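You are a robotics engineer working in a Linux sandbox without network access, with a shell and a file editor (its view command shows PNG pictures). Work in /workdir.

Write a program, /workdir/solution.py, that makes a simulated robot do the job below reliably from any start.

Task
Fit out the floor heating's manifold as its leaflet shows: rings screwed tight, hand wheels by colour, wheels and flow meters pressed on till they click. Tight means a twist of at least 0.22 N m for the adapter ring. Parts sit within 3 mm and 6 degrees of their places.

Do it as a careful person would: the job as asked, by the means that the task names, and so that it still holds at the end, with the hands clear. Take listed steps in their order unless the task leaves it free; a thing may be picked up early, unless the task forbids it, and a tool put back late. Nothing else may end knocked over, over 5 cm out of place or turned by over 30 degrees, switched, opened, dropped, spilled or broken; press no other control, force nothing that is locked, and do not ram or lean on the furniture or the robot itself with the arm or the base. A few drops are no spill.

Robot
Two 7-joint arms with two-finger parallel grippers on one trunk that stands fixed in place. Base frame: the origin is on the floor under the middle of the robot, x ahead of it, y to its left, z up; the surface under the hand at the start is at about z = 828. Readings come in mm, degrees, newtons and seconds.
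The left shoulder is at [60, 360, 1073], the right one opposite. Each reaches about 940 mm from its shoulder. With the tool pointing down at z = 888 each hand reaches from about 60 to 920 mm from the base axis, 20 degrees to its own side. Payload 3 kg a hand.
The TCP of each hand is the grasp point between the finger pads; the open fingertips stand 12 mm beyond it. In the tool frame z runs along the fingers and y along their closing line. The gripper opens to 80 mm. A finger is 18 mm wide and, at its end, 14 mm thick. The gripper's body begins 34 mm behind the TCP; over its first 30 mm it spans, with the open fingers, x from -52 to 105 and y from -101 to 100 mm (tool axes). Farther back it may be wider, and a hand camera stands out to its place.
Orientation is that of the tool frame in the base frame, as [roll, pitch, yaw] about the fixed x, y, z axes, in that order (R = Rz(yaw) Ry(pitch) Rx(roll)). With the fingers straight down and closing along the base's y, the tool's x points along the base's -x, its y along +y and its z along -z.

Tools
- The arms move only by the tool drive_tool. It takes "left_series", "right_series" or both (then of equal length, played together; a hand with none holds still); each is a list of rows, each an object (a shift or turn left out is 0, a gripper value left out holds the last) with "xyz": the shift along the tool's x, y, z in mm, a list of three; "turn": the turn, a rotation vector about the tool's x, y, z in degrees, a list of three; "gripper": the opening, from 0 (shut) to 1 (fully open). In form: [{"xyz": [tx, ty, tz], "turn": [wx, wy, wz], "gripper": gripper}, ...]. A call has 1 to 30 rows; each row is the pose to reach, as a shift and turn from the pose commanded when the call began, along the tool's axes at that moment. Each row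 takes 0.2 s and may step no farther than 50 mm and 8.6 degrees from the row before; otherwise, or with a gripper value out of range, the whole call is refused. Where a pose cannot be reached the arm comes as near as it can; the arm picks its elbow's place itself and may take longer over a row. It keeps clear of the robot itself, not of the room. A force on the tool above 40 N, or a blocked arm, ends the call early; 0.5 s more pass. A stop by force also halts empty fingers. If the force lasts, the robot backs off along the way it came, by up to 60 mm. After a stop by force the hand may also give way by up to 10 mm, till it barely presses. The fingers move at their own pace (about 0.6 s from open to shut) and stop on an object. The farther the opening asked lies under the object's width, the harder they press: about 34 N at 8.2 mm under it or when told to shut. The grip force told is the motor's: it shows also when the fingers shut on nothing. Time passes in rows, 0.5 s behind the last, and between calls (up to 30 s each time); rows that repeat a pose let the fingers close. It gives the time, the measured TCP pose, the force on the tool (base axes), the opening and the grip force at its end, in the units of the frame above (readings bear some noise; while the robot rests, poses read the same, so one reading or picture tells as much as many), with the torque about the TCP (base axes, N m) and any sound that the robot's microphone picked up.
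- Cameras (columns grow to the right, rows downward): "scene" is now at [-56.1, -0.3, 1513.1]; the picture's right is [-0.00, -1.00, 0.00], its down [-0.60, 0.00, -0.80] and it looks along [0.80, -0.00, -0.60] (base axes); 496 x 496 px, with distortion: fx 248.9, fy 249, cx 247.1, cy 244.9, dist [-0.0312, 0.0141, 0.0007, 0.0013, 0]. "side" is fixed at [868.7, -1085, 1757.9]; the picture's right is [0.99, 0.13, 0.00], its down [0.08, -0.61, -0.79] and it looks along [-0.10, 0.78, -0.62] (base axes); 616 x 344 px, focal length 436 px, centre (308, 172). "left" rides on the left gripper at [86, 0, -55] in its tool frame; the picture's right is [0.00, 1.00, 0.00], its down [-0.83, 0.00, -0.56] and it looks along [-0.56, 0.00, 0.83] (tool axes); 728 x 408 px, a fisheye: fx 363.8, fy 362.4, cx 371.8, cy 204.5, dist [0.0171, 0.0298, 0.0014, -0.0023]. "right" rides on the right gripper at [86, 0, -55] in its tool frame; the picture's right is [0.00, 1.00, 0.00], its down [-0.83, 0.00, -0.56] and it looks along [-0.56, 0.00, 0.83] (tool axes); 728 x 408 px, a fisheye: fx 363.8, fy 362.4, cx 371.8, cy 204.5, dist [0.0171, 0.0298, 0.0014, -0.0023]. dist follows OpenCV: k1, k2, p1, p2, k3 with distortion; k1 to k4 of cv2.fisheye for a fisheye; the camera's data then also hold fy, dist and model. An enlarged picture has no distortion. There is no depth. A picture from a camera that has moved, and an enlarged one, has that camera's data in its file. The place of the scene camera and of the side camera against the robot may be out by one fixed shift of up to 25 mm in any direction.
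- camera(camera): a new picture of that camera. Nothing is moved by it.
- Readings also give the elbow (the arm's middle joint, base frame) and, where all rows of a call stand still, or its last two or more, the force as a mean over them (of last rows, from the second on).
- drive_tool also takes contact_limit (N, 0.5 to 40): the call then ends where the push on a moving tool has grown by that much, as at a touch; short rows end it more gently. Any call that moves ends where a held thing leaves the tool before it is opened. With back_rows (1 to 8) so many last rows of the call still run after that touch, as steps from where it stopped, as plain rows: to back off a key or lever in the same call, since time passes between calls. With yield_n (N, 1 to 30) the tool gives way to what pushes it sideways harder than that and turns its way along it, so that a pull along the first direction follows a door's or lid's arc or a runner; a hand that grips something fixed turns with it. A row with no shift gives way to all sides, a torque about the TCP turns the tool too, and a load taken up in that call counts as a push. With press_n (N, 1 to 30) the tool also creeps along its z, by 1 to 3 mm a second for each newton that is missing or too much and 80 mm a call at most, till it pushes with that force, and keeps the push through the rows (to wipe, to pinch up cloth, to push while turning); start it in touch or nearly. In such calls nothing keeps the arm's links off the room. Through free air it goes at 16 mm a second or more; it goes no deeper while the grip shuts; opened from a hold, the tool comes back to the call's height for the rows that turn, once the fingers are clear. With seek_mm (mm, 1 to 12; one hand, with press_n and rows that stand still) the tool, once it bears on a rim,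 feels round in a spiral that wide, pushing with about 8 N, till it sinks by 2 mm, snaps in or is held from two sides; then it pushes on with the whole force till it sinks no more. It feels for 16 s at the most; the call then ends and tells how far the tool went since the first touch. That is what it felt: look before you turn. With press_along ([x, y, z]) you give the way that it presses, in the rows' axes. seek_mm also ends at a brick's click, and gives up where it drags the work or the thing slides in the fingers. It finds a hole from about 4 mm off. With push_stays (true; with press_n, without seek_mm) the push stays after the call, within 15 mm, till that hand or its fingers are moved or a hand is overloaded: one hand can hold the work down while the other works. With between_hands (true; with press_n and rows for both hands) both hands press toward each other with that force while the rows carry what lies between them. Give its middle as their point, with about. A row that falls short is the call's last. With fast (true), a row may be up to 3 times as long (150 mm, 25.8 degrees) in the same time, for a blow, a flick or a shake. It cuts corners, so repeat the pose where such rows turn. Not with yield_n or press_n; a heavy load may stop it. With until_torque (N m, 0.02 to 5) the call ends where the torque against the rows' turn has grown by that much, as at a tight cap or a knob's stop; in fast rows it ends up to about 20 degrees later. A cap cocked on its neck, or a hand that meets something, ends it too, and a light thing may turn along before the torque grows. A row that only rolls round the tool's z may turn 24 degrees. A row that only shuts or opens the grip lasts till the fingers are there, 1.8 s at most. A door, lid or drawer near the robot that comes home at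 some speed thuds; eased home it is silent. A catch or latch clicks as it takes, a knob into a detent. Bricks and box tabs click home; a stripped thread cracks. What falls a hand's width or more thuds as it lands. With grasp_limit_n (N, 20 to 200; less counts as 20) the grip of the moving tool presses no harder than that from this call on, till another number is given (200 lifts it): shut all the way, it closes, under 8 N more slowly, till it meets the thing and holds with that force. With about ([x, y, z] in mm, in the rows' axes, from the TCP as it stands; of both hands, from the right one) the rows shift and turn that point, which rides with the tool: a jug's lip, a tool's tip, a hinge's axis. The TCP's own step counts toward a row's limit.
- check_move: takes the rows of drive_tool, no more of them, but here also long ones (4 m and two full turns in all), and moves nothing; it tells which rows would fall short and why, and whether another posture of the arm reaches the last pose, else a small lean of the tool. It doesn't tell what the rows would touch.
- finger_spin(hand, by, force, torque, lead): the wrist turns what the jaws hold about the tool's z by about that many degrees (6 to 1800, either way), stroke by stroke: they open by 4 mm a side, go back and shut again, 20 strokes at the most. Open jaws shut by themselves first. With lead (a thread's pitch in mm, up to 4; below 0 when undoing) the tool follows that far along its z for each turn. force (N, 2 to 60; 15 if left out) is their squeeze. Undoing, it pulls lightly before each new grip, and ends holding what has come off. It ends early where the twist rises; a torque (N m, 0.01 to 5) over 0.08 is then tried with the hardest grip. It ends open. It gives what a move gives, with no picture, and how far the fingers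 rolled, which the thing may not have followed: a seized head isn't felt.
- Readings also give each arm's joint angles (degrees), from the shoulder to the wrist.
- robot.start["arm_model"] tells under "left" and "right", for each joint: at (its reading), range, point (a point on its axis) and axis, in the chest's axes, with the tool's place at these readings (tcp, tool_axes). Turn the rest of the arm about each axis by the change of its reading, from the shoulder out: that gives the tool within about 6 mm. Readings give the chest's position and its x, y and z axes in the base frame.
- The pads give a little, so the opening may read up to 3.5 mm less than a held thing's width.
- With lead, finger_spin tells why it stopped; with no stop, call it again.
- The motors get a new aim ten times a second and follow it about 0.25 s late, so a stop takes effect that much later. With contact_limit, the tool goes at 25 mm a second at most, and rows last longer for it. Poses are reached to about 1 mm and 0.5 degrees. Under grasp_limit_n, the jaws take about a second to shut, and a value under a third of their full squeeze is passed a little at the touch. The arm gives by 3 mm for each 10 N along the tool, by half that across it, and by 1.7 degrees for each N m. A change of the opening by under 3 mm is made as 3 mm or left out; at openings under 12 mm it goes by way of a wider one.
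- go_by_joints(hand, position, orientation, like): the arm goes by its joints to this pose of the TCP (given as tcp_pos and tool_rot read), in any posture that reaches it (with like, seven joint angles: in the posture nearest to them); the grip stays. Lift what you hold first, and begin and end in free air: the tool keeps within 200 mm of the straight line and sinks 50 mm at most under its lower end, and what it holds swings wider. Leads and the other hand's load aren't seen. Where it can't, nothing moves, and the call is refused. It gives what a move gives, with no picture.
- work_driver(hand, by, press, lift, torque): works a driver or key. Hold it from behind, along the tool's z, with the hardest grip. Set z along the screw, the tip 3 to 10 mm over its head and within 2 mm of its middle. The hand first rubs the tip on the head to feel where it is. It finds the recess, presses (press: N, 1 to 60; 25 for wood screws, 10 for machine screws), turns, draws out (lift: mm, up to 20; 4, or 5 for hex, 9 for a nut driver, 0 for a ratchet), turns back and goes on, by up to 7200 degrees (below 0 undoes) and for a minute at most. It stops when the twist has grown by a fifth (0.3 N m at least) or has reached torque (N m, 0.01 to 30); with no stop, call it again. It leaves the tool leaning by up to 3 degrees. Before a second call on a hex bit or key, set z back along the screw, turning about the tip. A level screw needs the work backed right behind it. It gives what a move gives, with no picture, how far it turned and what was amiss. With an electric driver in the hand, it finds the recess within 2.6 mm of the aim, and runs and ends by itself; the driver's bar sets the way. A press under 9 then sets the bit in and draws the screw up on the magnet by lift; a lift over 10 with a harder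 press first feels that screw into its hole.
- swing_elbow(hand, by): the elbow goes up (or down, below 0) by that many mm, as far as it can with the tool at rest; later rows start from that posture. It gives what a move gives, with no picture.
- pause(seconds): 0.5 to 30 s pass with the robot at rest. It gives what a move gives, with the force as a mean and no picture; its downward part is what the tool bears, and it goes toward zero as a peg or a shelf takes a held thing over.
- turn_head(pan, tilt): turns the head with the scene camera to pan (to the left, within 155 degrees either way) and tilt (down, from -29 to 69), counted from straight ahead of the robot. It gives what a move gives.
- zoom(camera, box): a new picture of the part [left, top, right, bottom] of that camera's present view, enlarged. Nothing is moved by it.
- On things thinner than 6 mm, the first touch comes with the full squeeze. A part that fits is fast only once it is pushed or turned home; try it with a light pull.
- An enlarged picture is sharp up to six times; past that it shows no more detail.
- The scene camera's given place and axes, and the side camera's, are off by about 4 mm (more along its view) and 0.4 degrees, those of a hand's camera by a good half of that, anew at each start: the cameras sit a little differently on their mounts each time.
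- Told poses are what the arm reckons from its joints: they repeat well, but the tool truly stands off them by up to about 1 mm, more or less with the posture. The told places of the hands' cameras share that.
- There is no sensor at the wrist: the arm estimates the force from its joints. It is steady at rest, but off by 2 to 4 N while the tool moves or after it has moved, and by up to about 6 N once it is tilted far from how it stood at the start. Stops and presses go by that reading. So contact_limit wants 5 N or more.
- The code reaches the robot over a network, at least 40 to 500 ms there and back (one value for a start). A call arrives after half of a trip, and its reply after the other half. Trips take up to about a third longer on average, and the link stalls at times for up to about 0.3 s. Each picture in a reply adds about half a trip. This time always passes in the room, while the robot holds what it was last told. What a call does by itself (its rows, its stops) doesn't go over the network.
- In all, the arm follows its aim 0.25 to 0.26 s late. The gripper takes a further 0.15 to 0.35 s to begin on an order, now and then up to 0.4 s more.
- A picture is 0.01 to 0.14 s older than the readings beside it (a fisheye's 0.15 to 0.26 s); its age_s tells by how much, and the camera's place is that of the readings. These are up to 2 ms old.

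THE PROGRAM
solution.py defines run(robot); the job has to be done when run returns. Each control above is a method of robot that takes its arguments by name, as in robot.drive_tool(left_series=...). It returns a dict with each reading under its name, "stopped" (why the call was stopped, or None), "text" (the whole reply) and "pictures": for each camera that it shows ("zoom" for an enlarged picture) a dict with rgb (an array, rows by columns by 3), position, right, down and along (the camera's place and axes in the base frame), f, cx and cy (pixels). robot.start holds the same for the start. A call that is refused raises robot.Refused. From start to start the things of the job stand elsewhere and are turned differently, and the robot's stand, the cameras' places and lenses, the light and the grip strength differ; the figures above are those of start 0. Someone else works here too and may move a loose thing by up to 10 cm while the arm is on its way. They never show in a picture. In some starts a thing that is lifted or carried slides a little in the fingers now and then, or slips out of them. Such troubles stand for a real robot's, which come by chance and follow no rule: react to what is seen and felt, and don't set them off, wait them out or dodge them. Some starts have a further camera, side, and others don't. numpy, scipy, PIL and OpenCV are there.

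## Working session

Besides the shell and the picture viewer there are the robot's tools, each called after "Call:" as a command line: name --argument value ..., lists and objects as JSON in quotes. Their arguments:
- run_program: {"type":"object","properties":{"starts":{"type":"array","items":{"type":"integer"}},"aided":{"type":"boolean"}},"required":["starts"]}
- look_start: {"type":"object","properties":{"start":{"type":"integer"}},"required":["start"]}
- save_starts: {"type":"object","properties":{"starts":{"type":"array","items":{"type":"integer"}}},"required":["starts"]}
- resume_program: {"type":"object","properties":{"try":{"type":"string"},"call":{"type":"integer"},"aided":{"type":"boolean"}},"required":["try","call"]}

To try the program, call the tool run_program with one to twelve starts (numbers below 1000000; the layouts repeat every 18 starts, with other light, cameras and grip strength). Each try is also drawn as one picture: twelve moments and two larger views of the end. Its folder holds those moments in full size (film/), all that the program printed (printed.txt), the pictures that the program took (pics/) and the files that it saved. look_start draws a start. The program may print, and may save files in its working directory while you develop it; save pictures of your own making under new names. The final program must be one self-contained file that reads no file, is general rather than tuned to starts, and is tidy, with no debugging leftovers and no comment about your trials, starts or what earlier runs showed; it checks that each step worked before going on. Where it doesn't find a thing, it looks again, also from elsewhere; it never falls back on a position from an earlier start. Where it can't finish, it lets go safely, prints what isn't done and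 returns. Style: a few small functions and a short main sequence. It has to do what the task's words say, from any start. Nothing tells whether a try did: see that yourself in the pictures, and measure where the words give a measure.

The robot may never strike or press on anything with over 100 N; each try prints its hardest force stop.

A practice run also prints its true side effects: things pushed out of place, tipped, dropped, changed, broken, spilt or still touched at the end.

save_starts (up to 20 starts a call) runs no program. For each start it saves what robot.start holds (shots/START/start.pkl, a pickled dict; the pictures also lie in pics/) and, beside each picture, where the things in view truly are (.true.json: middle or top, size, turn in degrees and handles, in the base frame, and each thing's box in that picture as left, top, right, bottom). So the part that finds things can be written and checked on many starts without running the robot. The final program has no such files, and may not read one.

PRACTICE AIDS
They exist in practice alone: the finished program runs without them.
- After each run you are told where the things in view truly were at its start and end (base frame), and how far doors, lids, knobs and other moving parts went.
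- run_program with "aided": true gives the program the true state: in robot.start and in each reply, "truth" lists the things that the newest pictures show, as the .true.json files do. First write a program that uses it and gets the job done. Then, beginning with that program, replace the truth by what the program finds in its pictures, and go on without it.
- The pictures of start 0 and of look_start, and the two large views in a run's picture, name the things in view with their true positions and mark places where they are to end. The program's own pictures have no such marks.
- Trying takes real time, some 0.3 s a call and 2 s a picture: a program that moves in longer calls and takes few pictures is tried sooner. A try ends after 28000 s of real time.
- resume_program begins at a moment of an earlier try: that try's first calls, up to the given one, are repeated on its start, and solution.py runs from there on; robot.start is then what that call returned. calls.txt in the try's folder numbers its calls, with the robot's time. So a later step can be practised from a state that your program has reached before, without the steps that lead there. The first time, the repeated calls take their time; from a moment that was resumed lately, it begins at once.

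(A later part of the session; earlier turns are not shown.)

Call:
run_program --starts '[0,1,2,3,4,5,6,7,8]' --aided true

```text
start 0: the program ran to its end; ended at 43 s after 33 calls; force stops 0; side effects: none; picture: runs/014_start0/film.png
truly, at the start (base frame, mm): heating manifold middle [711.0, -13.0, 868.0], turned -91.0 degrees; valve insert middle [662.0, 281.0, 852.0], turned 93.0 degrees; valve insert middle [724.0, 333.0, 852.0], turned -8.0 degrees; valve insert middle [746.0, 276.0, 852.0], turned 138.0 degrees; valve insert middle [656.0, 356.0, 852.0], turned 167.0 degrees; adapter ring middle [606.0, 396.0, 840.0], turned -87.0 degrees; red hand wheel middle [626.0, -242.0, 852.0], turned 3.0 degrees; flow meter middle [707.0, -403.0, 863.0], turned -98.0 degrees; adapter ring middle [610.0, 332.0, 840.0], turned -87.0 degrees; yellow hand wheel middle [720.0, -340.0, 852.0], turned -98.0 degrees; flow meter middle [727.0, -457.0, 844.0], turned -114.0 degrees; adapter ring middle [613.0, 268.0, 840.0], turned -87.0 degrees; green hand wheel middle [604.0, -333.0, 852.0], turned -81.0 degrees; flow meter middle [659.0, -389.0, 844.0], turned 113.0 degrees; adapter ring middle [641.0, 211.0, 840.0], turned -2.0 degrees; blue hand wheel middle [731.0, -267.0, 852.0], turned -98.0 degrees
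truly, at the end (base frame, mm): heating manifold middle [711.0, -13.0, 868.0], turned -91.0 degrees; valve insert middle [662.0, 281.0, 852.0], turned 93.0 degrees; valve insert middle [724.0, 333.0, 852.0], turned -8.0 degrees; valve insert middle [746.0, 276.0, 852.0], turned 138.0 degrees; valve insert middle [656.0, 356.0, 852.0], turned 167.0 degrees; adapter ring middle [606.0, 396.0, 840.0], turned -87.0 degrees; red hand wheel middle [626.0, -242.0, 852.0], turned 3.0 degrees; flow meter middle [707.0, -403.0, 863.0], turned -98.0 degrees; adapter ring middle [610.0, 332.0, 840.0], turned -87.0 degrees; yellow hand wheel middle [720.0, -340.0, 852.0], turned -98.0 degrees; flow meter middle [727.0, -457.0, 844.0], turned -114.0 degrees; adapter ring middle [613.0, 268.0, 840.0], turned -87.0 degrees; green hand wheel middle [604.0, -333.0, 852.0], turned -81.0 degrees; flow meter middle [659.0, -389.0, 844.0], turned 113.0 degrees; adapter ring middle [641.0, 211.0, 840.0], turned -2.0 degrees; blue hand wheel middle [731.0, -267.0, 852.0], turned -98.0 degrees

start 1: the program ran to its end; ended at 49 s after 33 calls; force stops 0; side effects: none; picture: runs/014_start1/film.png
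truly, at the start (base frame, mm): heating manifold middle [701.0, 22.0, 868.0], turned -92.0 degrees; valve insert middle [721.0, 345.0, 852.0], turned -85.0 degrees; valve insert middle [784.0, 423.0, 852.0], turned 34.0 degrees; valve insert middle [724.0, 291.0, 852.0], turned 83.0 degrees; valve insert middle [808.0, 280.0, 852.0], turned -153.0 degrees; adapter ring middle [673.0, 443.0, 840.0], turned -87.0 degrees; red hand wheel middle [665.0, -208.0, 852.0], turned 123.0 degrees; flow meter middle [741.0, -319.0, 844.0], turned 70.0 degrees; adapter ring middle [676.0, 380.0, 840.0], turned -87.0 degrees; yellow hand wheel middle [756.0, -271.0, 852.0], turned -85.0 degrees; flow meter middle [697.0, -393.0, 844.0], turned -175.0 degrees; adapter ring middle [679.0, 316.0, 840.0], turned -87.0 degrees; green hand wheel middle [652.0, -280.0, 852.0], turned -85.0 degrees; flow meter middle [688.0, -342.0, 863.0], turned -85.0 degrees; adapter ring middle [682.0, 252.0, 840.0], turned -87.0 degrees; blue hand wheel middle [734.0, -198.0, 852.0], turned 8.0 degrees
truly, at the end (base frame, mm): heating manifold middle [701.0, 22.0, 868.0], turned -92.0 degrees; valve insert middle [721.0, 345.0, 852.0], turned -85.0 degrees; valve insert middle [784.0, 423.0, 852.0], turned 34.0 degrees; valve insert middle [724.0, 291.0, 852.0], turned 83.0 degrees; valve insert middle [808.0, 280.0, 852.0], turned -153.0 degrees; adapter ring middle [673.0, 443.0, 840.0], turned -87.0 degrees; red hand wheel middle [665.0, -208.0, 852.0], turned 123.0 degrees; flow meter middle [741.0, -319.0, 844.0], turned 70.0 degrees; adapter ring middle [676.0, 380.0, 840.0], turned -87.0 degrees; yellow hand wheel middle [756.0, -271.0, 852.0], turned -85.0 degrees; flow meter middle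 [697.0, -393.0, 844.0], turned -175.0 degrees; adapter ring middle [679.0, 316.0, 840.0], turned -87.0 degrees; green hand wheel middle [652.0, -280.0, 852.0], turned -85.0 degrees; flow meter middle [688.0, -342.0, 863.0], turned -85.0 degrees; adapter ring middle [682.0, 252.0, 840.0], turned -87.0 degrees; blue hand wheel middle [734.0, -198.0, 852.0], turned 8.0 degrees

start 2: the program ran to its end; ended at 48 s after 33 calls; force stops 0; side effects: none; picture: runs/014_start2/film.png
truly, at the start (base frame, mm): heating manifold middle [782.0, -80.0, 868.0], turned -92.0 degrees; valve insert middle [781.0, 328.0, 852.0], turned 116.0 degrees; valve insert middle [853.0, 158.0, 852.0], turned 46.0 degrees; valve insert middle [775.0, 208.0, 852.0], turned 152.0 degrees; valve insert middle [789.0, 138.0, 852.0], turned -88.0 degrees; adapter ring middle [694.0, 346.0, 840.0], turned -152.0 degrees; red hand wheel middle [716.0, -312.0, 852.0], turned 104.0 degrees; flow meter middle [844.0, -440.0, 844.0], turned 127.0 degrees; adapter ring middle [769.0, 278.0, 840.0], turned 77.0 degrees; yellow hand wheel middle [819.0, -375.0, 852.0], turned -91.0 degrees; flow meter middle [784.0, -492.0, 863.0], turned -91.0 degrees; adapter ring middle [702.0, 227.0, 840.0], turned 61.0 degrees; green hand wheel middle [700.0, -382.0, 852.0], turned 4.0 degrees; flow meter middle [744.0, -439.0, 863.0], turned -91.0 degrees; adapter ring middle [724.0, 150.0, 840.0], turned -89.0 degrees; blue hand wheel middle [790.0, -293.0, 852.0], turned -39.0 degrees
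truly, at the end (base frame, mm): heating manifold middle [782.0, -80.0, 868.0], turned -92.0 degrees; valve insert middle [781.0, 328.0, 852.0], turned 116.0 degrees; valve insert middle [853.0, 158.0, 852.0], turned 46.0 degrees; valve insert middle [775.0, 208.0, 852.0], turned 152.0 degrees; valve insert middle [789.0, 138.0, 852.0], turned -88.0 degrees; adapter ring middle [694.0, 346.0, 840.0], turned -152.0 degrees; red hand wheel middle [716.0, -312.0, 852.0], turned 104.0 degrees; flow meter middle [844.0, -440.0, 844.0], turned 127.0 degrees; adapter ring middle [769.0, 278.0, 840.0], turned 77.0 degrees; yellow hand wheel middle [819.0, -375.0, 852.0], turned -91.0 degrees; flow meter middle [784.0, -492.0, 863.0], turned -91.0 degrees; adapter ring middle [702.0, 227.0, 840.0], turned 61.0 degrees; green hand wheel middle [700.0, -382.0, 852.0], turned 4.0 degrees; flow meter middle [744.0, -439.0, 863.0], turned -91.0 degrees; adapter ring middle [724.0, 150.0, 840.0], turned -89.0 degrees; blue hand wheel middle [790.0, -293.0, 852.0], turned -39.0 degrees

start 3: the program ran to its end; ended at 41 s after 33 calls; force stops 0; side effects: none; picture: runs/014_start3/film.png
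truly, at the start (base frame, mm): heating manifold middle [710.0, -15.0, 868.0], turned -92.0 degrees; valve insert middle [747.0, 243.0, 852.0], turned 74.0 degrees; valve insert middle [685.0, 362.0, 852.0], turned -118.0 degrees; valve insert middle [681.0, 295.0, 852.0], turned 103.0 degrees; valve insert middle [661.0, 205.0, 852.0], turned -26.0 degrees; adapter ring middle [614.0, 403.0, 840.0], turned -90.0 degrees; red hand wheel middle [607.0, -256.0, 852.0], turned -85.0 degrees; flow meter middle [747.0, -403.0, 844.0], turned 77.0 degrees; adapter ring middle [595.0, 336.0, 840.0], turned -69.0 degrees; yellow hand wheel middle [698.0, -329.0, 852.0], turned -90.0 degrees; flow meter middle [661.0, -462.0, 863.0], turned -41.0 degrees; adapter ring middle [613.0, 275.0, 840.0], turned -90.0 degrees; green hand wheel middle [613.0, -329.0, 852.0], turned -85.0 degrees; flow meter middle [607.0, -396.0, 844.0], turned -150.0 degrees; adapter ring middle [595.0, 200.0, 840.0], turned 97.0 degrees; blue hand wheel middle [692.0, -267.0, 852.0], turned 13.0 degrees
truly, at the end (base frame, mm): heating manifold middle [710.0, -15.0, 868.0], turned -92.0 degrees; valve insert middle [747.0, 243.0, 852.0], turned 74.0 degrees; valve insert middle [685.0, 362.0, 852.0], turned -118.0 degrees; valve insert middle [681.0, 295.0, 852.0], turned 103.0 degrees; valve insert middle [661.0, 205.0, 852.0], turned -26.0 degrees; adapter ring middle [614.0, 403.0, 840.0], turned -90.0 degrees; red hand wheel middle [607.0, -256.0, 852.0], turned -85.0 degrees; flow meter middle [747.0, -403.0, 844.0], turned 77.0 degrees; adapter ring middle [595.0, 336.0, 840.0], turned -69.0 degrees; yellow hand wheel middle [698.0, -329.0, 852.0], turned -90.0 degrees; flow meter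 middle [661.0, -462.0, 863.0], turned -41.0 degrees; adapter ring middle [613.0, 275.0, 840.0], turned -90.0 degrees; green hand wheel middle [613.0, -329.0, 852.0], turned -85.0 degrees; flow meter middle [607.0, -396.0, 844.0], turned -150.0 degrees; adapter ring middle [595.0, 200.0, 840.0], turned 97.0 degrees; blue hand wheel middle [692.0, -267.0, 852.0], turned 13.0 degrees

start 4: the program ran to its end; ended at 41 s after 33 calls; force stops 0; side effects: none; picture: runs/014_start4/film.png
truly, at the start (base frame, mm): heating manifold middle [698.0, 78.0, 868.0], turned -90.0 degrees; valve insert middle [738.0, 453.0, 852.0], turned 51.0 degrees; valve insert middle [673.0, 406.0, 852.0], turned -31.0 degrees; valve insert middle [751.0, 317.0, 852.0], turned 59.0 degrees; valve insert middle [712.0, 294.0, 852.0], turned -90.0 degrees; adapter ring middle [661.0, 480.0, 840.0], turned -62.0 degrees; red hand wheel middle [615.0, -146.0, 852.0], turned -90.0 degrees; flow meter middle [747.0, -302.0, 844.0], turned -11.0 degrees; adapter ring middle [618.0, 421.0, 840.0], turned -90.0 degrees; yellow hand wheel middle [718.0, -220.0, 852.0], turned -90.0 degrees; flow meter middle [716.0, -349.0, 844.0], turned 65.0 degrees; adapter ring middle [619.0, 357.0, 840.0], turned -90.0 degrees; green hand wheel middle [614.0, -219.0, 852.0], turned -90.0 degrees; flow meter middle [586.0, -278.0, 844.0], turned 116.0 degrees; adapter ring middle [656.0, 295.0, 840.0], turned -179.0 degrees; blue hand wheel middle [719.0, -147.0, 852.0], turned -90.0 degrees
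truly, at the end (base frame, mm): heating manifold middle [698.0, 78.0, 868.0], turned -90.0 degrees; valve insert middle [738.0, 453.0, 852.0], turned 51.0 degrees; valve insert middle [673.0, 406.0, 852.0], turned -31.0 degrees; valve insert middle [751.0, 317.0, 852.0], turned 59.0 degrees; valve insert middle [712.0, 294.0, 852.0], turned -90.0 degrees; adapter ring middle [661.0, 480.0, 840.0], turned -62.0 degrees; red hand wheel middle [615.0, -146.0, 852.0], turned -90.0 degrees; flow meter middle [747.0, -302.0, 844.0], turned -11.0 degrees; adapter ring middle [618.0, 421.0, 840.0], turned -90.0 degrees; yellow hand wheel middle [718.0, -220.0, 852.0], turned -90.0 degrees; flow meter middle [716.0, -349.0, 844.0], turned 65.0 degrees; adapter ring middle [619.0, 357.0, 840.0], turned -90.0 degrees; green hand wheel middle [614.0, -219.0, 852.0], turned -90.0 degrees; flow meter middle [586.0, -278.0, 844.0], turned 116.0 degrees; adapter ring middle [656.0, 295.0, 840.0], turned -179.0 degrees; blue hand wheel middle [719.0, -147.0, 852.0], turned -90.0 degrees

start 5: the program ran to its end; ended at 40 s after 33 calls; force stops 0; side effects: none; picture: runs/014_start5/film.png
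truly, at the start (base frame, mm): heating manifold middle [689.0, 88.0, 868.0], turned -88.0 degrees; valve insert middle [745.0, 306.0, 852.0], turned -172.0 degrees; valve insert middle [567.0, 454.0, 852.0], turned -160.0 degrees; valve insert middle [745.0, 353.0, 852.0], turned 157.0 degrees; valve insert middle [656.0, 387.0, 852.0], turned 87.0 degrees; adapter ring middle [608.0, 509.0, 840.0], turned -89.0 degrees; red hand wheel middle [626.0, -152.0, 852.0], turned -93.0 degrees; flow meter middle [718.0, -295.0, 863.0], turned -93.0 degrees; adapter ring middle [610.0, 445.0, 840.0], turned -89.0 degrees; yellow hand wheel middle [726.0, -231.0, 852.0], turned -93.0 degrees; flow meter middle [651.0, -336.0, 844.0], turned -145.0 degrees; adapter ring middle [600.0, 390.0, 840.0], turned 159.0 degrees; green hand wheel middle [622.0, -225.0, 852.0], turned -93.0 degrees; flow meter middle [648.0, -291.0, 863.0], turned -93.0 degrees; adapter ring middle [648.0, 326.0, 840.0], turned 10.0 degrees; blue hand wheel middle [730.0, -158.0, 852.0], turned -93.0 degrees
truly, at the end (base frame, mm): heating manifold middle [689.0, 88.0, 868.0], turned -88.0 degrees; valve insert middle [745.0, 306.0, 852.0], turned -172.0 degrees; valve insert middle [567.0, 454.0, 852.0], turned -160.0 degrees; valve insert middle [745.0, 353.0, 852.0], turned 157.0 degrees; valve insert middle [656.0, 387.0, 852.0], turned 87.0 degrees; adapter ring middle [608.0, 509.0, 840.0], turned -89.0 degrees; red hand wheel middle [626.0, -152.0, 852.0], turned -93.0 degrees; flow meter middle [718.0, -295.0, 863.0], turned -93.0 degrees; adapter ring middle [610.0, 445.0, 840.0], turned -89.0 degrees; yellow hand wheel middle [726.0, -231.0, 852.0], turned -93.0 degrees; flow meter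 middle [651.0, -336.0, 844.0], turned -145.0 degrees; adapter ring middle [600.0, 390.0, 840.0], turned 159.0 degrees; green hand wheel middle [622.0, -225.0, 852.0], turned -93.0 degrees; flow meter middle [648.0, -291.0, 863.0], turned -93.0 degrees; adapter ring middle [648.0, 326.0, 840.0], turned 10.0 degrees; blue hand wheel middle [730.0, -158.0, 852.0], turned -93.0 degrees

start 6: the program ran to its end; ended at 46 s after 33 calls; force stops 0; side effects: none; picture: runs/014_start6/film.png
truly, at the start (base frame, mm): heating manifold middle [700.0, 90.0, 868.0], turned -87.0 degrees; valve insert middle [701.0, 499.0, 852.0], turned -112.0 degrees; valve insert middle [779.0, 340.0, 852.0], turned -74.0 degrees; valve insert middle [697.0, 448.0, 852.0], turned 143.0 degrees; valve insert middle [760.0, 395.0, 852.0], turned 146.0 degrees; adapter ring middle [649.0, 508.0, 840.0], turned -90.0 degrees; red hand wheel middle [709.0, -146.0, 852.0], turned 6.0 degrees; flow meter middle [776.0, -285.0, 863.0], turned -86.0 degrees; adapter ring middle [614.0, 438.0, 840.0], turned 83.0 degrees; yellow hand wheel middle [775.0, -220.0, 852.0], turned -86.0 degrees; flow meter middle [784.0, -331.0, 844.0], turned -74.0 degrees; adapter ring middle [674.0, 380.0, 840.0], turned -165.0 degrees; green hand wheel middle [672.0, -227.0, 852.0], turned -86.0 degrees; flow meter middle [687.0, -290.0, 844.0], turned 62.0 degrees; adapter ring middle [647.0, 316.0, 840.0], turned -90.0 degrees; blue hand wheel middle [770.0, -147.0, 852.0], turned -86.0 degrees
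truly, at the end (base frame, mm): heating manifold middle [700.0, 90.0, 868.0], turned -87.0 degrees; valve insert middle [701.0, 499.0, 852.0], turned -112.0 degrees; valve insert middle [779.0, 340.0, 852.0], turned -74.0 degrees; valve insert middle [697.0, 448.0, 852.0], turned 143.0 degrees; valve insert middle [760.0, 395.0, 852.0], turned 146.0 degrees; adapter ring middle [649.0, 508.0, 840.0], turned -90.0 degrees; red hand wheel middle [709.0, -146.0, 852.0], turned 6.0 degrees; flow meter middle [776.0, -285.0, 863.0], turned -86.0 degrees; adapter ring middle [614.0, 438.0, 840.0], turned 83.0 degrees; yellow hand wheel middle [775.0, -220.0, 852.0], turned -86.0 degrees; flow meter middle [784.0, -331.0, 844.0], turned -74.0 degrees; adapter ring middle [674.0, 380.0, 840.0], turned -165.0 degrees; green hand wheel middle [672.0, -227.0, 852.0], turned -86.0 degrees; flow meter middle [687.0, -290.0, 844.0], turned 62.0 degrees; adapter ring middle [647.0, 316.0, 840.0], turned -90.0 degrees; blue hand wheel middle [770.0, -147.0, 852.0], turned -86.0 degrees

start 7: the program ran to its end; ended at 41 s after 33 calls; force stops 0; side effects: none; picture: runs/014_start7/film.png
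truly, at the start (base frame, mm): heating manifold middle [616.0, -21.0, 868.0], turned -80.0 degrees; valve insert middle [688.0, 262.0, 852.0], turned -35.0 degrees; valve insert middle [646.0, 332.0, 852.0], turned -156.0 degrees; valve insert middle [615.0, 385.0, 852.0], turned -105.0 degrees; valve insert middle [629.0, 269.0, 852.0], turned -134.0 degrees; adapter ring middle [567.0, 396.0, 840.0], turned -85.0 degrees; red hand wheel middle [547.0, -247.0, 852.0], turned -89.0 degrees; flow meter middle [651.0, -382.0, 863.0], turned -89.0 degrees; adapter ring middle [573.0, 332.0, 840.0], turned -85.0 degrees; yellow hand wheel middle [653.0, -317.0, 852.0], turned -89.0 degrees; flow meter middle [597.0, -455.0, 863.0], turned -95.0 degrees; adapter ring middle [576.0, 278.0, 840.0], turned 102.0 degrees; green hand wheel middle [549.0, -320.0, 852.0], turned -89.0 degrees; flow meter middle [581.0, -384.0, 863.0], turned -89.0 degrees; adapter ring middle [578.0, 198.0, 840.0], turned -75.0 degrees; blue hand wheel middle [616.0, -235.0, 852.0], turned -90.0 degrees
truly, at the end (base frame, mm): heating manifold middle [616.0, -21.0, 868.0], turned -80.0 degrees; valve insert middle [688.0, 262.0, 852.0], turned -35.0 degrees; valve insert middle [646.0, 332.0, 852.0], turned -156.0 degrees; valve insert middle [615.0, 385.0, 852.0], turned -105.0 degrees; valve insert middle [629.0, 269.0, 852.0], turned -134.0 degrees; adapter ring middle [567.0, 396.0, 840.0], turned -85.0 degrees; red hand wheel middle [547.0, -247.0, 852.0], turned -89.0 degrees; flow meter middle [651.0, -382.0, 863.0], turned -89.0 degrees; adapter ring middle [573.0, 332.0, 840.0], turned -85.0 degrees; yellow hand wheel middle [653.0, -317.0, 852.0], turned -89.0 degrees; flow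 meter middle [597.0, -455.0, 863.0], turned -95.0 degrees; adapter ring middle [576.0, 278.0, 840.0], turned 102.0 degrees; green hand wheel middle [549.0, -320.0, 852.0], turned -89.0 degrees; flow meter middle [581.0, -384.0, 863.0], turned -89.0 degrees; adapter ring middle [578.0, 198.0, 840.0], turned -75.0 degrees; blue hand wheel middle [616.0, -235.0, 852.0], turned -90.0 degrees

start 8: the program ran to its end; ended at 52 s after 33 calls; force stops 0; side effects: none; picture: runs/014_start8/film.png
truly, at the start (base frame, mm): heating manifold middle [805.0, 80.0, 868.0], turned -91.0 degrees; valve insert middle [844.0, 519.0, 852.0], turned -68.0 degrees; valve insert middle [841.0, 457.0, 852.0], turned -146.0 degrees; valve insert middle [758.0, 494.0, 852.0], turned 166.0 degrees; valve insert middle [834.0, 320.0, 852.0], turned 155.0 degrees; adapter ring middle [711.0, 497.0, 840.0], turned -90.0 degrees; red hand wheel middle [699.0, -154.0, 852.0], turned -5.0 degrees; flow meter middle [813.0, -294.0, 863.0], turned -92.0 degrees; adapter ring middle [710.0, 433.0, 840.0], turned -90.0 degrees; yellow hand wheel middle [819.0, -229.0, 852.0], turned -92.0 degrees; flow meter middle [830.0, -350.0, 844.0], turned -161.0 degrees; adapter ring middle [710.0, 369.0, 840.0], turned -90.0 degrees; green hand wheel middle [745.0, -231.0, 852.0], turned -44.0 degrees; flow meter middle [685.0, -251.0, 844.0], turned 44.0 degrees; adapter ring middle [709.0, 305.0, 840.0], turned -90.0 degrees; blue hand wheel middle [782.0, -146.0, 852.0], turned -74.0 degrees
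truly, at the end (base frame, mm): heating manifold middle [805.0, 80.0, 868.0], turned -91.0 degrees; valve insert middle [844.0, 519.0, 852.0], turned -68.0 degrees; valve insert middle [841.0, 457.0, 852.0], turned -146.0 degrees; valve insert middle [758.0, 494.0, 852.0], turned 166.0 degrees; valve insert middle [834.0, 320.0, 852.0], turned 155.0 degrees; adapter ring middle [711.0, 497.0, 840.0], turned -90.0 degrees; red hand wheel middle [699.0, -154.0, 852.0], turned -5.0 degrees; flow meter middle [813.0, -294.0, 863.0], turned -92.0 degrees; adapter ring middle [710.0, 433.0, 840.0], turned -90.0 degrees; yellow hand wheel middle [819.0, -229.0, 852.0], turned -92.0 degrees; flow meter middle [830.0, -350.0, 844.0], turned -161.0 degrees; adapter ring middle [710.0, 369.0, 840.0], turned -90.0 degrees; green hand wheel middle [745.0, -231.0, 852.0], turned -44.0 degrees; flow meter middle [685.0, -251.0, 844.0], turned 44.0 degrees; adapter ring middle [709.0, 305.0, 840.0], turned -90.0 degrees; blue hand wheel middle [782.0, -146.0, 852.0], turned -74.0 degrees
```

```bash
cd /workdir && ls && cat kin.py mot.py dev.py plane.py mont.py && cat solution.py
```

```text
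__pycache__
dev.py
kin.py
mont.py
mot.py
pics
plane.py
runs
shots
solution.py
start0
tab.py
import numpy as np
from scipy.spatial.transform import Rotation as Rot
def turn(axis, deg):
    a=np.radians(deg); x,y,z=axis
    K=np.array([[0,-z,y],[z,0,-x],[-y,x,0]])
    return np.eye(3)+np.sin(a)*K+(1-np.cos(a))*K@K
class Chain:
    def __init__(s,start,hand):
        m=start['arm_model'][hand]; o=np.array(start['chest position'])
        s.at=np.array(m['at']); s.lim=np.array(m['range']); s.pt=np.array(m['point'])+o
        s.ax=np.array(m['axis']); s.ax/=np.linalg.norm(s.ax,axis=1)[:,None]
        s.tcp=np.array(m['tcp'])+o; s.R=Rot.from_matrix(np.array(m['tool_axes']).T).as_matrix()
    def fk(s,q):
        R=np.eye(3); t=np.zeros(3); P=[];A=[]
        for p,a,d in zip(s.pt,s.ax,q-s.at):
            P.append(R@p+t); A.append(R@a)
            T=turn(a,d); t=t+R@(p-T@p); R=R@T
        return R@s.tcp+t,R@s.R,np.array(P),np.array(A)
    def ik(s,p,R,q,margin=5,n=60):
        q=np.array(q,float); lo,hi=s.lim[:,0]+margin,s.lim[:,1]-margin
        lo[3]=34
        for k in range(n):
            p0,R0,P,A=s.fk(q)
            e=np.r_[(p-p0)/300,Rot.from_matrix(R@R0.T).as_rotvec()]
            if np.linalg.norm(e)<1e-3: return q,P
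            J=np.vstack([np.cross(A,p0-P).T/300,A.T])
            e*=min(1,.4/np.linalg.norm(e))
            d=J.T@np.linalg.solve(J@J.T+1e-3*np.eye(6),e)
            J[:,((q<=lo)&(d<0))|((q>=hi)&(d>0))]=0
            d=J.T@np.linalg.solve(J@J.T+1e-3*np.eye(6),e)
            q=np.clip(q+np.degrees(d),lo,hi)
        return None,None
import numpy as np
from scipy.spatial.transform import Rotation as Rot
from kin import *
from dev import project, load
UP=np.array([0,0,1.])
class Trouble(Exception): pass
def tool(heading,lean=0.):
    return turn(UP,heading)@np.diag([-1.,1,-1])@turn([0,1,0],-lean)
def rotvec(R): return Rot.from_matrix(R).as_rotvec(degrees=True)
def rot(w):  return Rot.from_rotvec(w,degrees=True).as_matrix()
class Arm:
    def __init__(s,robot,side,state,model):
        s.robot,s.side,s.state=robot,side,state
        s.chain=Chain(model,side)
    def get(s,k): return np.array(s.state[s.side+'_'+k],float)
    p=property(lambda s:s.get('tcp_pos')); q=property(lambda s:s.get('joint angles'))
    R=property(lambda s:Rot.from_euler('xyz',s.get('tool_rot'),degrees=True).as_matrix())
    def drive(s,rows,**kw):
        r=s.robot.drive_tool(**{s.side+'_series':rows},**kw); s.state.update(r); return r
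    def route(s,p,R,step=40):
        p0,R0=s.p,s.R
        z=R0.T@R[:,2]; axis=np.cross(UP,z); n=np.linalg.norm(axis)
        swing=axis/(n+1e-12)*np.degrees(np.arctan2(n,z[2]))
        twist=rotvec(rot(-swing)@R0.T@R)[2]
        for tw in (twist,twist-np.copysign(360,twist)):
            n=int(max(1,np.ceil(np.linalg.norm(p-p0)/step),np.ceil((np.linalg.norm(swing)+abs(tw))/8)))
            way=[(p0+(p-p0)*k/n,R0@rot(swing*k/n)@turn(UP,tw*k/n)) for k in range(1,n+1)]
            if abs(tw)<20: return way
            q=s.q
            for w in way:
                q=s.chain.ik(*w,q)[0]
                if q is None: break
            else: return way
        raise Trouble('no way')
    def go(s,p,R=None,width=None,step=40,**kw):
        p=np.array(p,float); R=s.R if R is None else R
        way=s.route(p,R,step)
        for i in range(0,len(way),18):
            p0,R0=s.p,s.R
            rows=[dict(xyz=(R0.T@(a-p0)).tolist(),turn=rotvec(R0.T@b).tolist()) for a,b in way[i:i+18]]
            if width is not None: rows[0]['gripper']=width/80
            r=s.drive(rows,**kw)
            if r['stopped']: break
        if 'contact_limit' not in kw and (r['stopped'] or np.linalg.norm(s.p-p)>5): 
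            raise Trouble(f"not there {s.p} {p} {r['text']}")
        return r
    def exact(s,p,R=None,width=None,n=3):
        R=s.R if R is None else R
        r=s.go(p,R,width)
        for k in range(n):
            if np.linalg.norm(s.p-p)<.35: break
            r=s.go(p,R)
        return r
    def grip(s,w,**kw): return s.drive([dict(gripper=w/80)]*2,**kw)
    def still(s,n=2,**kw): return s.drive([dict(xyz=[0,0,0])]*n,**kw)
    def shift(s,d,**kw): return s.drive([dict(xyz=(s.R.T@np.array(d,float)).tolist())],**kw)
    def show(s,tag):
        r=s.state;h=s.side
        extra=[l for l in r['text'].split('\n') if not l.startswith(('left_','right_','chest','head pan','clock','left joints','right joints','stopped in','stops so'))]
        print(f"{tag}: p={r[h+'_tcp_pos']} r={r[h+'_tool_rot']} F={r[h+'_force']} M={r[h+'_moment']} w={r[h+'_width']} g={r[h+'_grip_force']}",(r['stopped'] or '').split(';')[0][-50:],extra or '')
    def snap(s,P,half):
        c=s.robot.camera(camera=s.side)['pictures'][s.side]
        u,v=project(c,P); k=half/np.linalg.norm(np.array(P)-c['position'])*c['f']
        k=min(k,203); v=min(max(v,k),407-k); u=min(max(u,k),727-k)
        return s.robot.zoom(camera=s.side,box=[u-k,v-k,u+k,v+k])['pictures']['zoom']
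    def truth(s,name,p=None):
        T=s.robot.camera(camera=s.side)['truth']+s.robot.camera(camera='scene')['truth']
        c=[t for t in T if name in t['name']]
        t=min(c,key=lambda t:np.linalg.norm(np.array(t['centre'])-(s.p if p is None else p)))
        return np.array(t['centre']),t['yaw'],t['tilt']
    def pick(s,name,p,off,R,w,**kw):
        p=np.array(p,float); off=np.array(off,float)
        for k in range(4):
            s.go(p+off+[0,0,60],R,w)
            q=s.truth(name,p)[0]
            if np.linalg.norm(q-p)>1.5: p=q; continue
            s.exact(p+off,R)
            q=s.truth(name,p)[0]
            if np.linalg.norm(q-p)>1.5: s.go(p+off+[0,0,60],R); p=q; continue
            s.grip(0,**kw); s.show('grip'); return p
def arms(robot,n):
    import pickle
    st=dict(robot.start); m=pickle.load(open(f'/workdir/shots/{n}/start.pkl','rb'))
    L,R=Arm(robot,'left',st,m),Arm(robot,'right',st,m); L.still(); return L,R
import numpy as np, time
from scipy.spatial.transform import Rotation as Rot

def rot_of(rpy): return Rot.from_euler('xyz', rpy, degrees=True).as_matrix()
def down(yaw=0., tilt=0., roll=0.):
    return Rot.from_euler('z', yaw, degrees=True).as_matrix() @ np.diag([-1.,1,-1]) @ Rot.from_euler('yx', [tilt, roll], degrees=True).as_matrix()
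class H:
    def __init__(s, robot):
        s.robot=robot; s.last=dict(robot.start)
    def note(s,r):
        s.last.update({k:v for k,v in r.items()}); return r
    def pose(s,h): return np.array(s.last[h+'_tcp_pos'],float), rot_of(s.last[h+'_tool_rot'])
    def move(s,h,p,R=None,grip=None,step=40,**kw):
        p0,R0=s.pose(h)
        if R is None: R=R0
        d=R0.T@(np.array(p,float)-p0); w=Rot.from_matrix(R0.T@R).as_rotvec(degrees=True)
        n=int(max(1,np.ceil(np.linalg.norm(d)/step),np.ceil(np.linalg.norm(w)/8)))
        rows=[dict(xyz=list(d*k/n),turn=list(w*k/n)) for k in range(1,n+1)]
        if grip is not None:
            for r in rows: r['gripper']=grip
        return s.note(s.robot.drive_tool(**{h+'_series':rows},**kw))

def project(c, P):
    P=np.asarray(P,float); d=P-np.asarray(c['position'])
    x,y,z=d@np.asarray(c['right']),d@np.asarray(c['down']),d@np.asarray(c['along'])
    k=c.get('dist'); fy=c.get('fy',c['f'])
    if c.get('model')=='fisheye':
        r=np.hypot(x,y)+1e-12; t=np.arctan2(r,z)
        s=t*(1+k[0]*t**2+k[1]*t**4+k[2]*t**6+k[3]*t**8)/r
        u,v=x*s,y*s
    else:
        u,v=x/z,y/z
        if k is not None:
            r2=u*u+v*v; g=1+k[0]*r2+k[1]*r2**2+k[4]*r2**3
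            u,v=u*g+2*k[2]*u*v+k[3]*(r2+2*u*u), v*g+k[2]*(r2+2*v*v)+2*k[3]*u*v
    return np.stack([c['f']*u+c['cx'],fy*v+c['cy']],-1)
CAM=np.array([86.,0,-55]); AX=np.array([-0.5622,0,0.8269])
def view(h,hand,target,R,dist,half):
    p=np.array(target,float)-R@(CAM+dist*AX)
    h.move(hand,p,R)
    h.move(hand,p,R)
    c=h.robot.camera(camera=hand)['pictures'][hand]
    u,v=project(c,target); s=half/dist*c['f']
    return h.robot.zoom(camera=hand,box=[u-s,v-s,u+s,v+s])['pictures']['zoom']
def load(path):
    import json
    from PIL import Image
    c=json.load(open(path[:-4]+'.json')); c['rgb']=np.array(Image.open(path).convert('RGB'))
    for k in('position','right','down','along'): c[k]=np.array(c[k])
    return c

def show(tag,r,h):
    extra=[l for l in r['text'].split('\n') if not l.startswith(('left_','right_','chest','head pan','clock','left joints','right joints','stopped in'))]
    print(f"{tag}: t={r.get('clock')} p={r[h+'_tcp_pos']} r={r[h+'_tool_rot']} F={r[h+'_force']} M={r[h+'_moment']} w={r[h+'_width']} g={r[h+'_grip_force']} stop={(r['stopped'] or '-').split(';')[0][-70:]}",extra or '')
    return r
def exact(h,hand,p,R=None,grip=None,n=3):
    r=h.move(hand,p,R,grip)
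    for k in range(n):
        if np.linalg.norm(h.pose(hand)[0]-p)<.25: break
        r=h.move(hand,p,R)
    return r
def grip(h,hand,w,**kw):
    return h.note(h.robot.drive_tool(**{hand+'_series':[dict(gripper=w/80)]*2},**kw))
def still(h,hand,n=2,**kw):
    return h.note(h.robot.drive_tool(**{hand+'_series':[dict(xyz=[0,0,0])]*n},**kw))
def snap(h,hand,P,half):
    c=h.robot.camera(camera=hand)['pictures'][hand]
    u,v=project(c,P); s=half/np.linalg.norm(np.array(P)-c['position'])*c['f']
    s=min(s,203); v=min(max(v,s),407-s)
    return h.robot.zoom(camera=hand,box=[u-s,v-s,u+s,v+s])['pictures']['zoom']
def tru(r,name): return [(t['centre'],t['yaw'],t['tilt']) for t in r.get('truth',[]) if name in t['name']]
def near(h,hand,name,p):
    c=[t for t in h.robot.camera(camera=hand)['truth'] if name in t['name']]
    return min(c,key=lambda t:np.linalg.norm(np.array(t['centre'])-p))
def pick(h,hand,name,p,dz,R,w,**kw):
    p=np.array(p,float)
    for k in range(4):
        h.move(hand,p+[0,0,dz+60],R,grip=w/80)
        q=np.array(near(h,hand,name,p)['centre'])
        if np.linalg.norm(q-p)>1.5: p=q; continue
        exact(h,hand,p+[0,0,dz],R)
        q=np.array(near(h,hand,name,p)['centre'])
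        if np.linalg.norm(q-p)>1.5: h.move(hand,p+[0,0,dz+60],R); p=q; continue
        show('grip',grip(h,hand,0,**kw),hand); return p
from dev import *
import cv2
def plane(c,o,ex,ey,half,s=8,grid=5):
    n=int(2*half*s); g=(np.arange(n)+.5)/s-half
    P=np.array(o,float)+g[None,:,None]*np.array(ex,float)-g[:,None,None]*np.array(ey,float)
    uv=project(c,P).astype(np.float32)
    im=cv2.remap(c['rgb'],uv[...,0],uv[...,1],cv2.INTER_LINEAR)
    if grid:
      for k in range(-int(half//grid),int(half//grid)+1):
        q=int((k*grid+half)*s); ov=im.copy()
        cv2.line(ov,(q,0),(q,n),(0,255,255),1); cv2.line(ov,(0,q),(n,q),(0,255,255),1)
        a=.6 if k==0 else .25
        im=cv2.addWeighted(ov,a,im,1-a,0)
        if k%2==0:
            cv2.putText(im,str(k*grid),(q+1,10),0,.35,(255,255,255)); cv2.putText(im,str(-k*grid),(1,q-1),0,.35,(255,255,255))
    return im
import sys,glob
from PIL import Image, ImageDraw
def mont(fs,out,cols=3,w=500):
    ims=[Image.open(f).convert('RGB') for f in fs]
    ims=[im.resize((w,int(im.height*w/im.width)),Image.LANCZOS) for im in ims]
    rows=[ims[i:i+cols] for i in range(0,len(ims),cols)]
    W=Image.new('RGB',(cols*w,sum(max(i.height for i in r) for r in rows)));y=0;k=0
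    for r in rows:
        for j,im in enumerate(r):
            ImageDraw.Draw(im).text((3,3),fs[k].split('/')[-1][:-4],fill=(255,255,0));k+=1
            W.paste(im,(j*w,y))
        y+=max(i.height for i in r)
    W.save(out)
if __name__=='__main__':
    mont(sys.argv[3:],'pics/z.png',int(sys.argv[1]),int(sys.argv[2]))
import sys; sys.path.insert(0,'/workdir')
from mot import *
import json
def run(robot):
    st=dict(robot.start); L,A=Arm(robot,'left',st,robot.start),Arm(robot,'right',st,robot.start)
    T=robot.start['truth']; json.dump(T,open('truth.json','w'))
    g=lambda *n:np.mean([t['centre'] for t in T if any(k in t['name'] for k in n)],0)*[1,1,0]
    def shot(a): a.still(1); robot.camera(camera=a.side)
    L.go([520,280,1100],tool(0)); A.go([520,-280,1100],tool(0))
    shot(L); shot(A)
    L.go(g('ring','insert')+[-50,0,1040],tool(0)); shot(L)
    A.go(g('wheel','meter')+[-50,0,1040],tool(0)); shot(A)
    A.go([450,-400,1100],tool(0))
    M=g('manif')
    for a,s in ((L,1),(A,-1)):
        for hd,off in ((0,[-60,0]),(-60*s,[-60,30*s]),(60*s,[-60,30*s])):
            P=M+[off[0],off[1],1010]; S=np.array([60,360*s,1010.]); d=np.linalg.norm(P-S)
            P=S+(P-S)*min(1,770/d)
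            a.go(P,tool(hd)); shot(a)
        a.go([450,400*s,1100],tool(0))
```

```bash
cd /workdir && ls runs runs/014_start0 runs/014_start0/pics shots/0 shots/0/pics && python3 -c "
import json
print(open('shots/0/pics/000_scene.true.json').read()[:3000])"
```

```text
runs:
002_start2
003_start0
004_start0
005_start4
006_start4
007_start4
008_start4
009_start4
010_start4
011_start14
012_start4
013_start4
014_start0
014_start1
014_start2
014_start3
014_start4
014_start5
014_start6
014_start7
014_start8

runs/014_start0:
calls.txt
film
film.png
pics
printed.txt
solution.py
truth.json

runs/014_start0/pics:
000_left.json
000_left.png
000_right.json
000_right.png
000_scene.json
000_scene.png
000_side.json
000_side.png
004_left.json
004_left.png
007_right.json
007_right.png
010_left.json
010_left.png
013_right.json
013_right.png
019_left.json
019_left.png
022_left.json
022_left.png
026_left.json
026_left.png
031_right.json
031_right.png
034_right.json
034_right.png
038_right.json
038_right.png

shots/0:
pics
start.pkl

shots/0/pics:
000_left.json
000_left.png
000_left.true.json
000_right.json
000_right.png
000_right.true.json
000_scene.json
000_scene.png
000_scene.true.json
000_side.json
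000_side.png
000_side.true.json
{"time_s": 0.0, "things": [{"name": "heating manifold", "centre": [711.0, -13.0, 868.0], "size": [316.0, 156.0, 80.0], "yaw": -91.0, "tilt": 0, "foot_top_z": [828.0, 908.0], "box": [210, 241, 292, 278]}, {"name": "valve insert", "centre": [662.0, 281.0, 852.0], "size": [24.0, 24.0, 41.0], "yaw": 93.0, "tilt": 0, "foot_top_z": [832.0, 873.0], "box": [174, 264, 180, 273]}, {"name": "valve insert", "centre": [724.0, 333.0, 852.0], "size": [24.0, 24.0, 41.0], "yaw": -8.0, "tilt": 0, "foot_top_z": [832.0, 873.0], "box": [165, 253, 170, 262]}, {"name": "valve insert", "centre": [746.0, 276.0, 852.0], "size": [24.0, 24.0, 41.0], "yaw": 138.0, "tilt": 0, "foot_top_z": [832.0, 873.0], "box": [180, 250, 186, 259]}, {"name": "valve insert", "centre": [656.0, 356.0, 852.0], "size": [24.0, 24.0, 41.0], "yaw": 167.0, "tilt": 0, "foot_top_z": [832.0, 873.0], "box": [154, 265, 161, 274]}, {"name": "adapter ring", "centre": [606.0, 396.0, 840.0], "size": [35.0, 35.0, 16.0], "yaw": -87.0, "tilt": 0, "foot_top_z": [832.0, 848.0], "box": [139, 275, 149, 285]}, {"name": "red hand wheel", "centre": [626.0, -242.0, 852.0], "size": [43.0, 43.0, 40.0], "yaw": 3.0, "tilt": 0, "foot_top_z": [832.0, 872.0], "box": [305, 267, 318, 283]}, {"name": "flow meter", "centre": [707.0, -403.0, 863.0], "size": [25.0, 25.0, 63.0], "yaw": -98.0, "tilt": 0, "foot_top_z": [832.0, 895.0], "box": [344, 252, 352, 264]}, {"name": "adapter ring", "centre": [610.0, 332.0, 840.0], "size": [35.0, 35.0, 16.0], "yaw": -87.0, "tilt": 0, "foot_top_z": [832.0, 848.0], "box": [156, 274, 166, 284]}, {"name": "yellow hand wheel", "centre": [720.0, -340.0, 852.0], "size": [43.0, 43.0, 40.0], "yaw": -98.0, "tilt": 0, "foot_top_z": [832.0, 872.0], "box": [324, 252, 336, 265]}, {"name": "flow meter",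 "centre": [727.0, -457.0, 844.0], "size": [25.0, 25.0, 63.0], "yaw": -114.0, "tilt": 96, "foot_top_z": [828.0, 860.0], "box": [350, 255, 365, 263]}, {"name": "adapter ring", "centre": [613.0, 268.0, 840.0], "size": [35.0, 35.0, 16.0], "yaw": -87.0, "tilt": 0, "foot_top_z": [832.0, 848.0], "box": [173, 274, 183, 283]}, {"name": "green hand wheel", "centre": [604.0, -333.0, 852.0], "size": [43.0, 43.0, 40.0], "yaw": -81.0, "tilt": 0, "foot_top_z": [832.0, 872.0], "box": [330, 271, 344, 287]}, {"name": "flow meter", "centre": [659.0, -389.0, 844.0], "size": [25.0, 25.0, 63.0], "yaw": 113.0, "tilt": 98, "foot_top_z": [827.0, 861.0], "box": [340, 266, 354, 274]}, {"name": "adapter ring", "centre": [641.0, 211.0, 840.0], "size": [35.0, 35.0, 16.0], "yaw": -2.0, "tilt": 0, "foot_top_z": [832.0, 848.0], "box": [189, 269, 199, 278]}, {"name": "blue hand wheel", "centre": [731.0, -267.0, 852.0], "size": [43.0, 43.0, 40.0], "yaw": -98.0, "tilt": 0, "foot_top_z": [832.0, 872.0], "box": [306, 251, 318, 264]}]}
```

```bash
cd /workdir && python3 mont.py 2 728 runs/014_start0/pics/{004_left,007_right,010_left,013_right,019_left,022_left}.png
```

```text
(no output)
```

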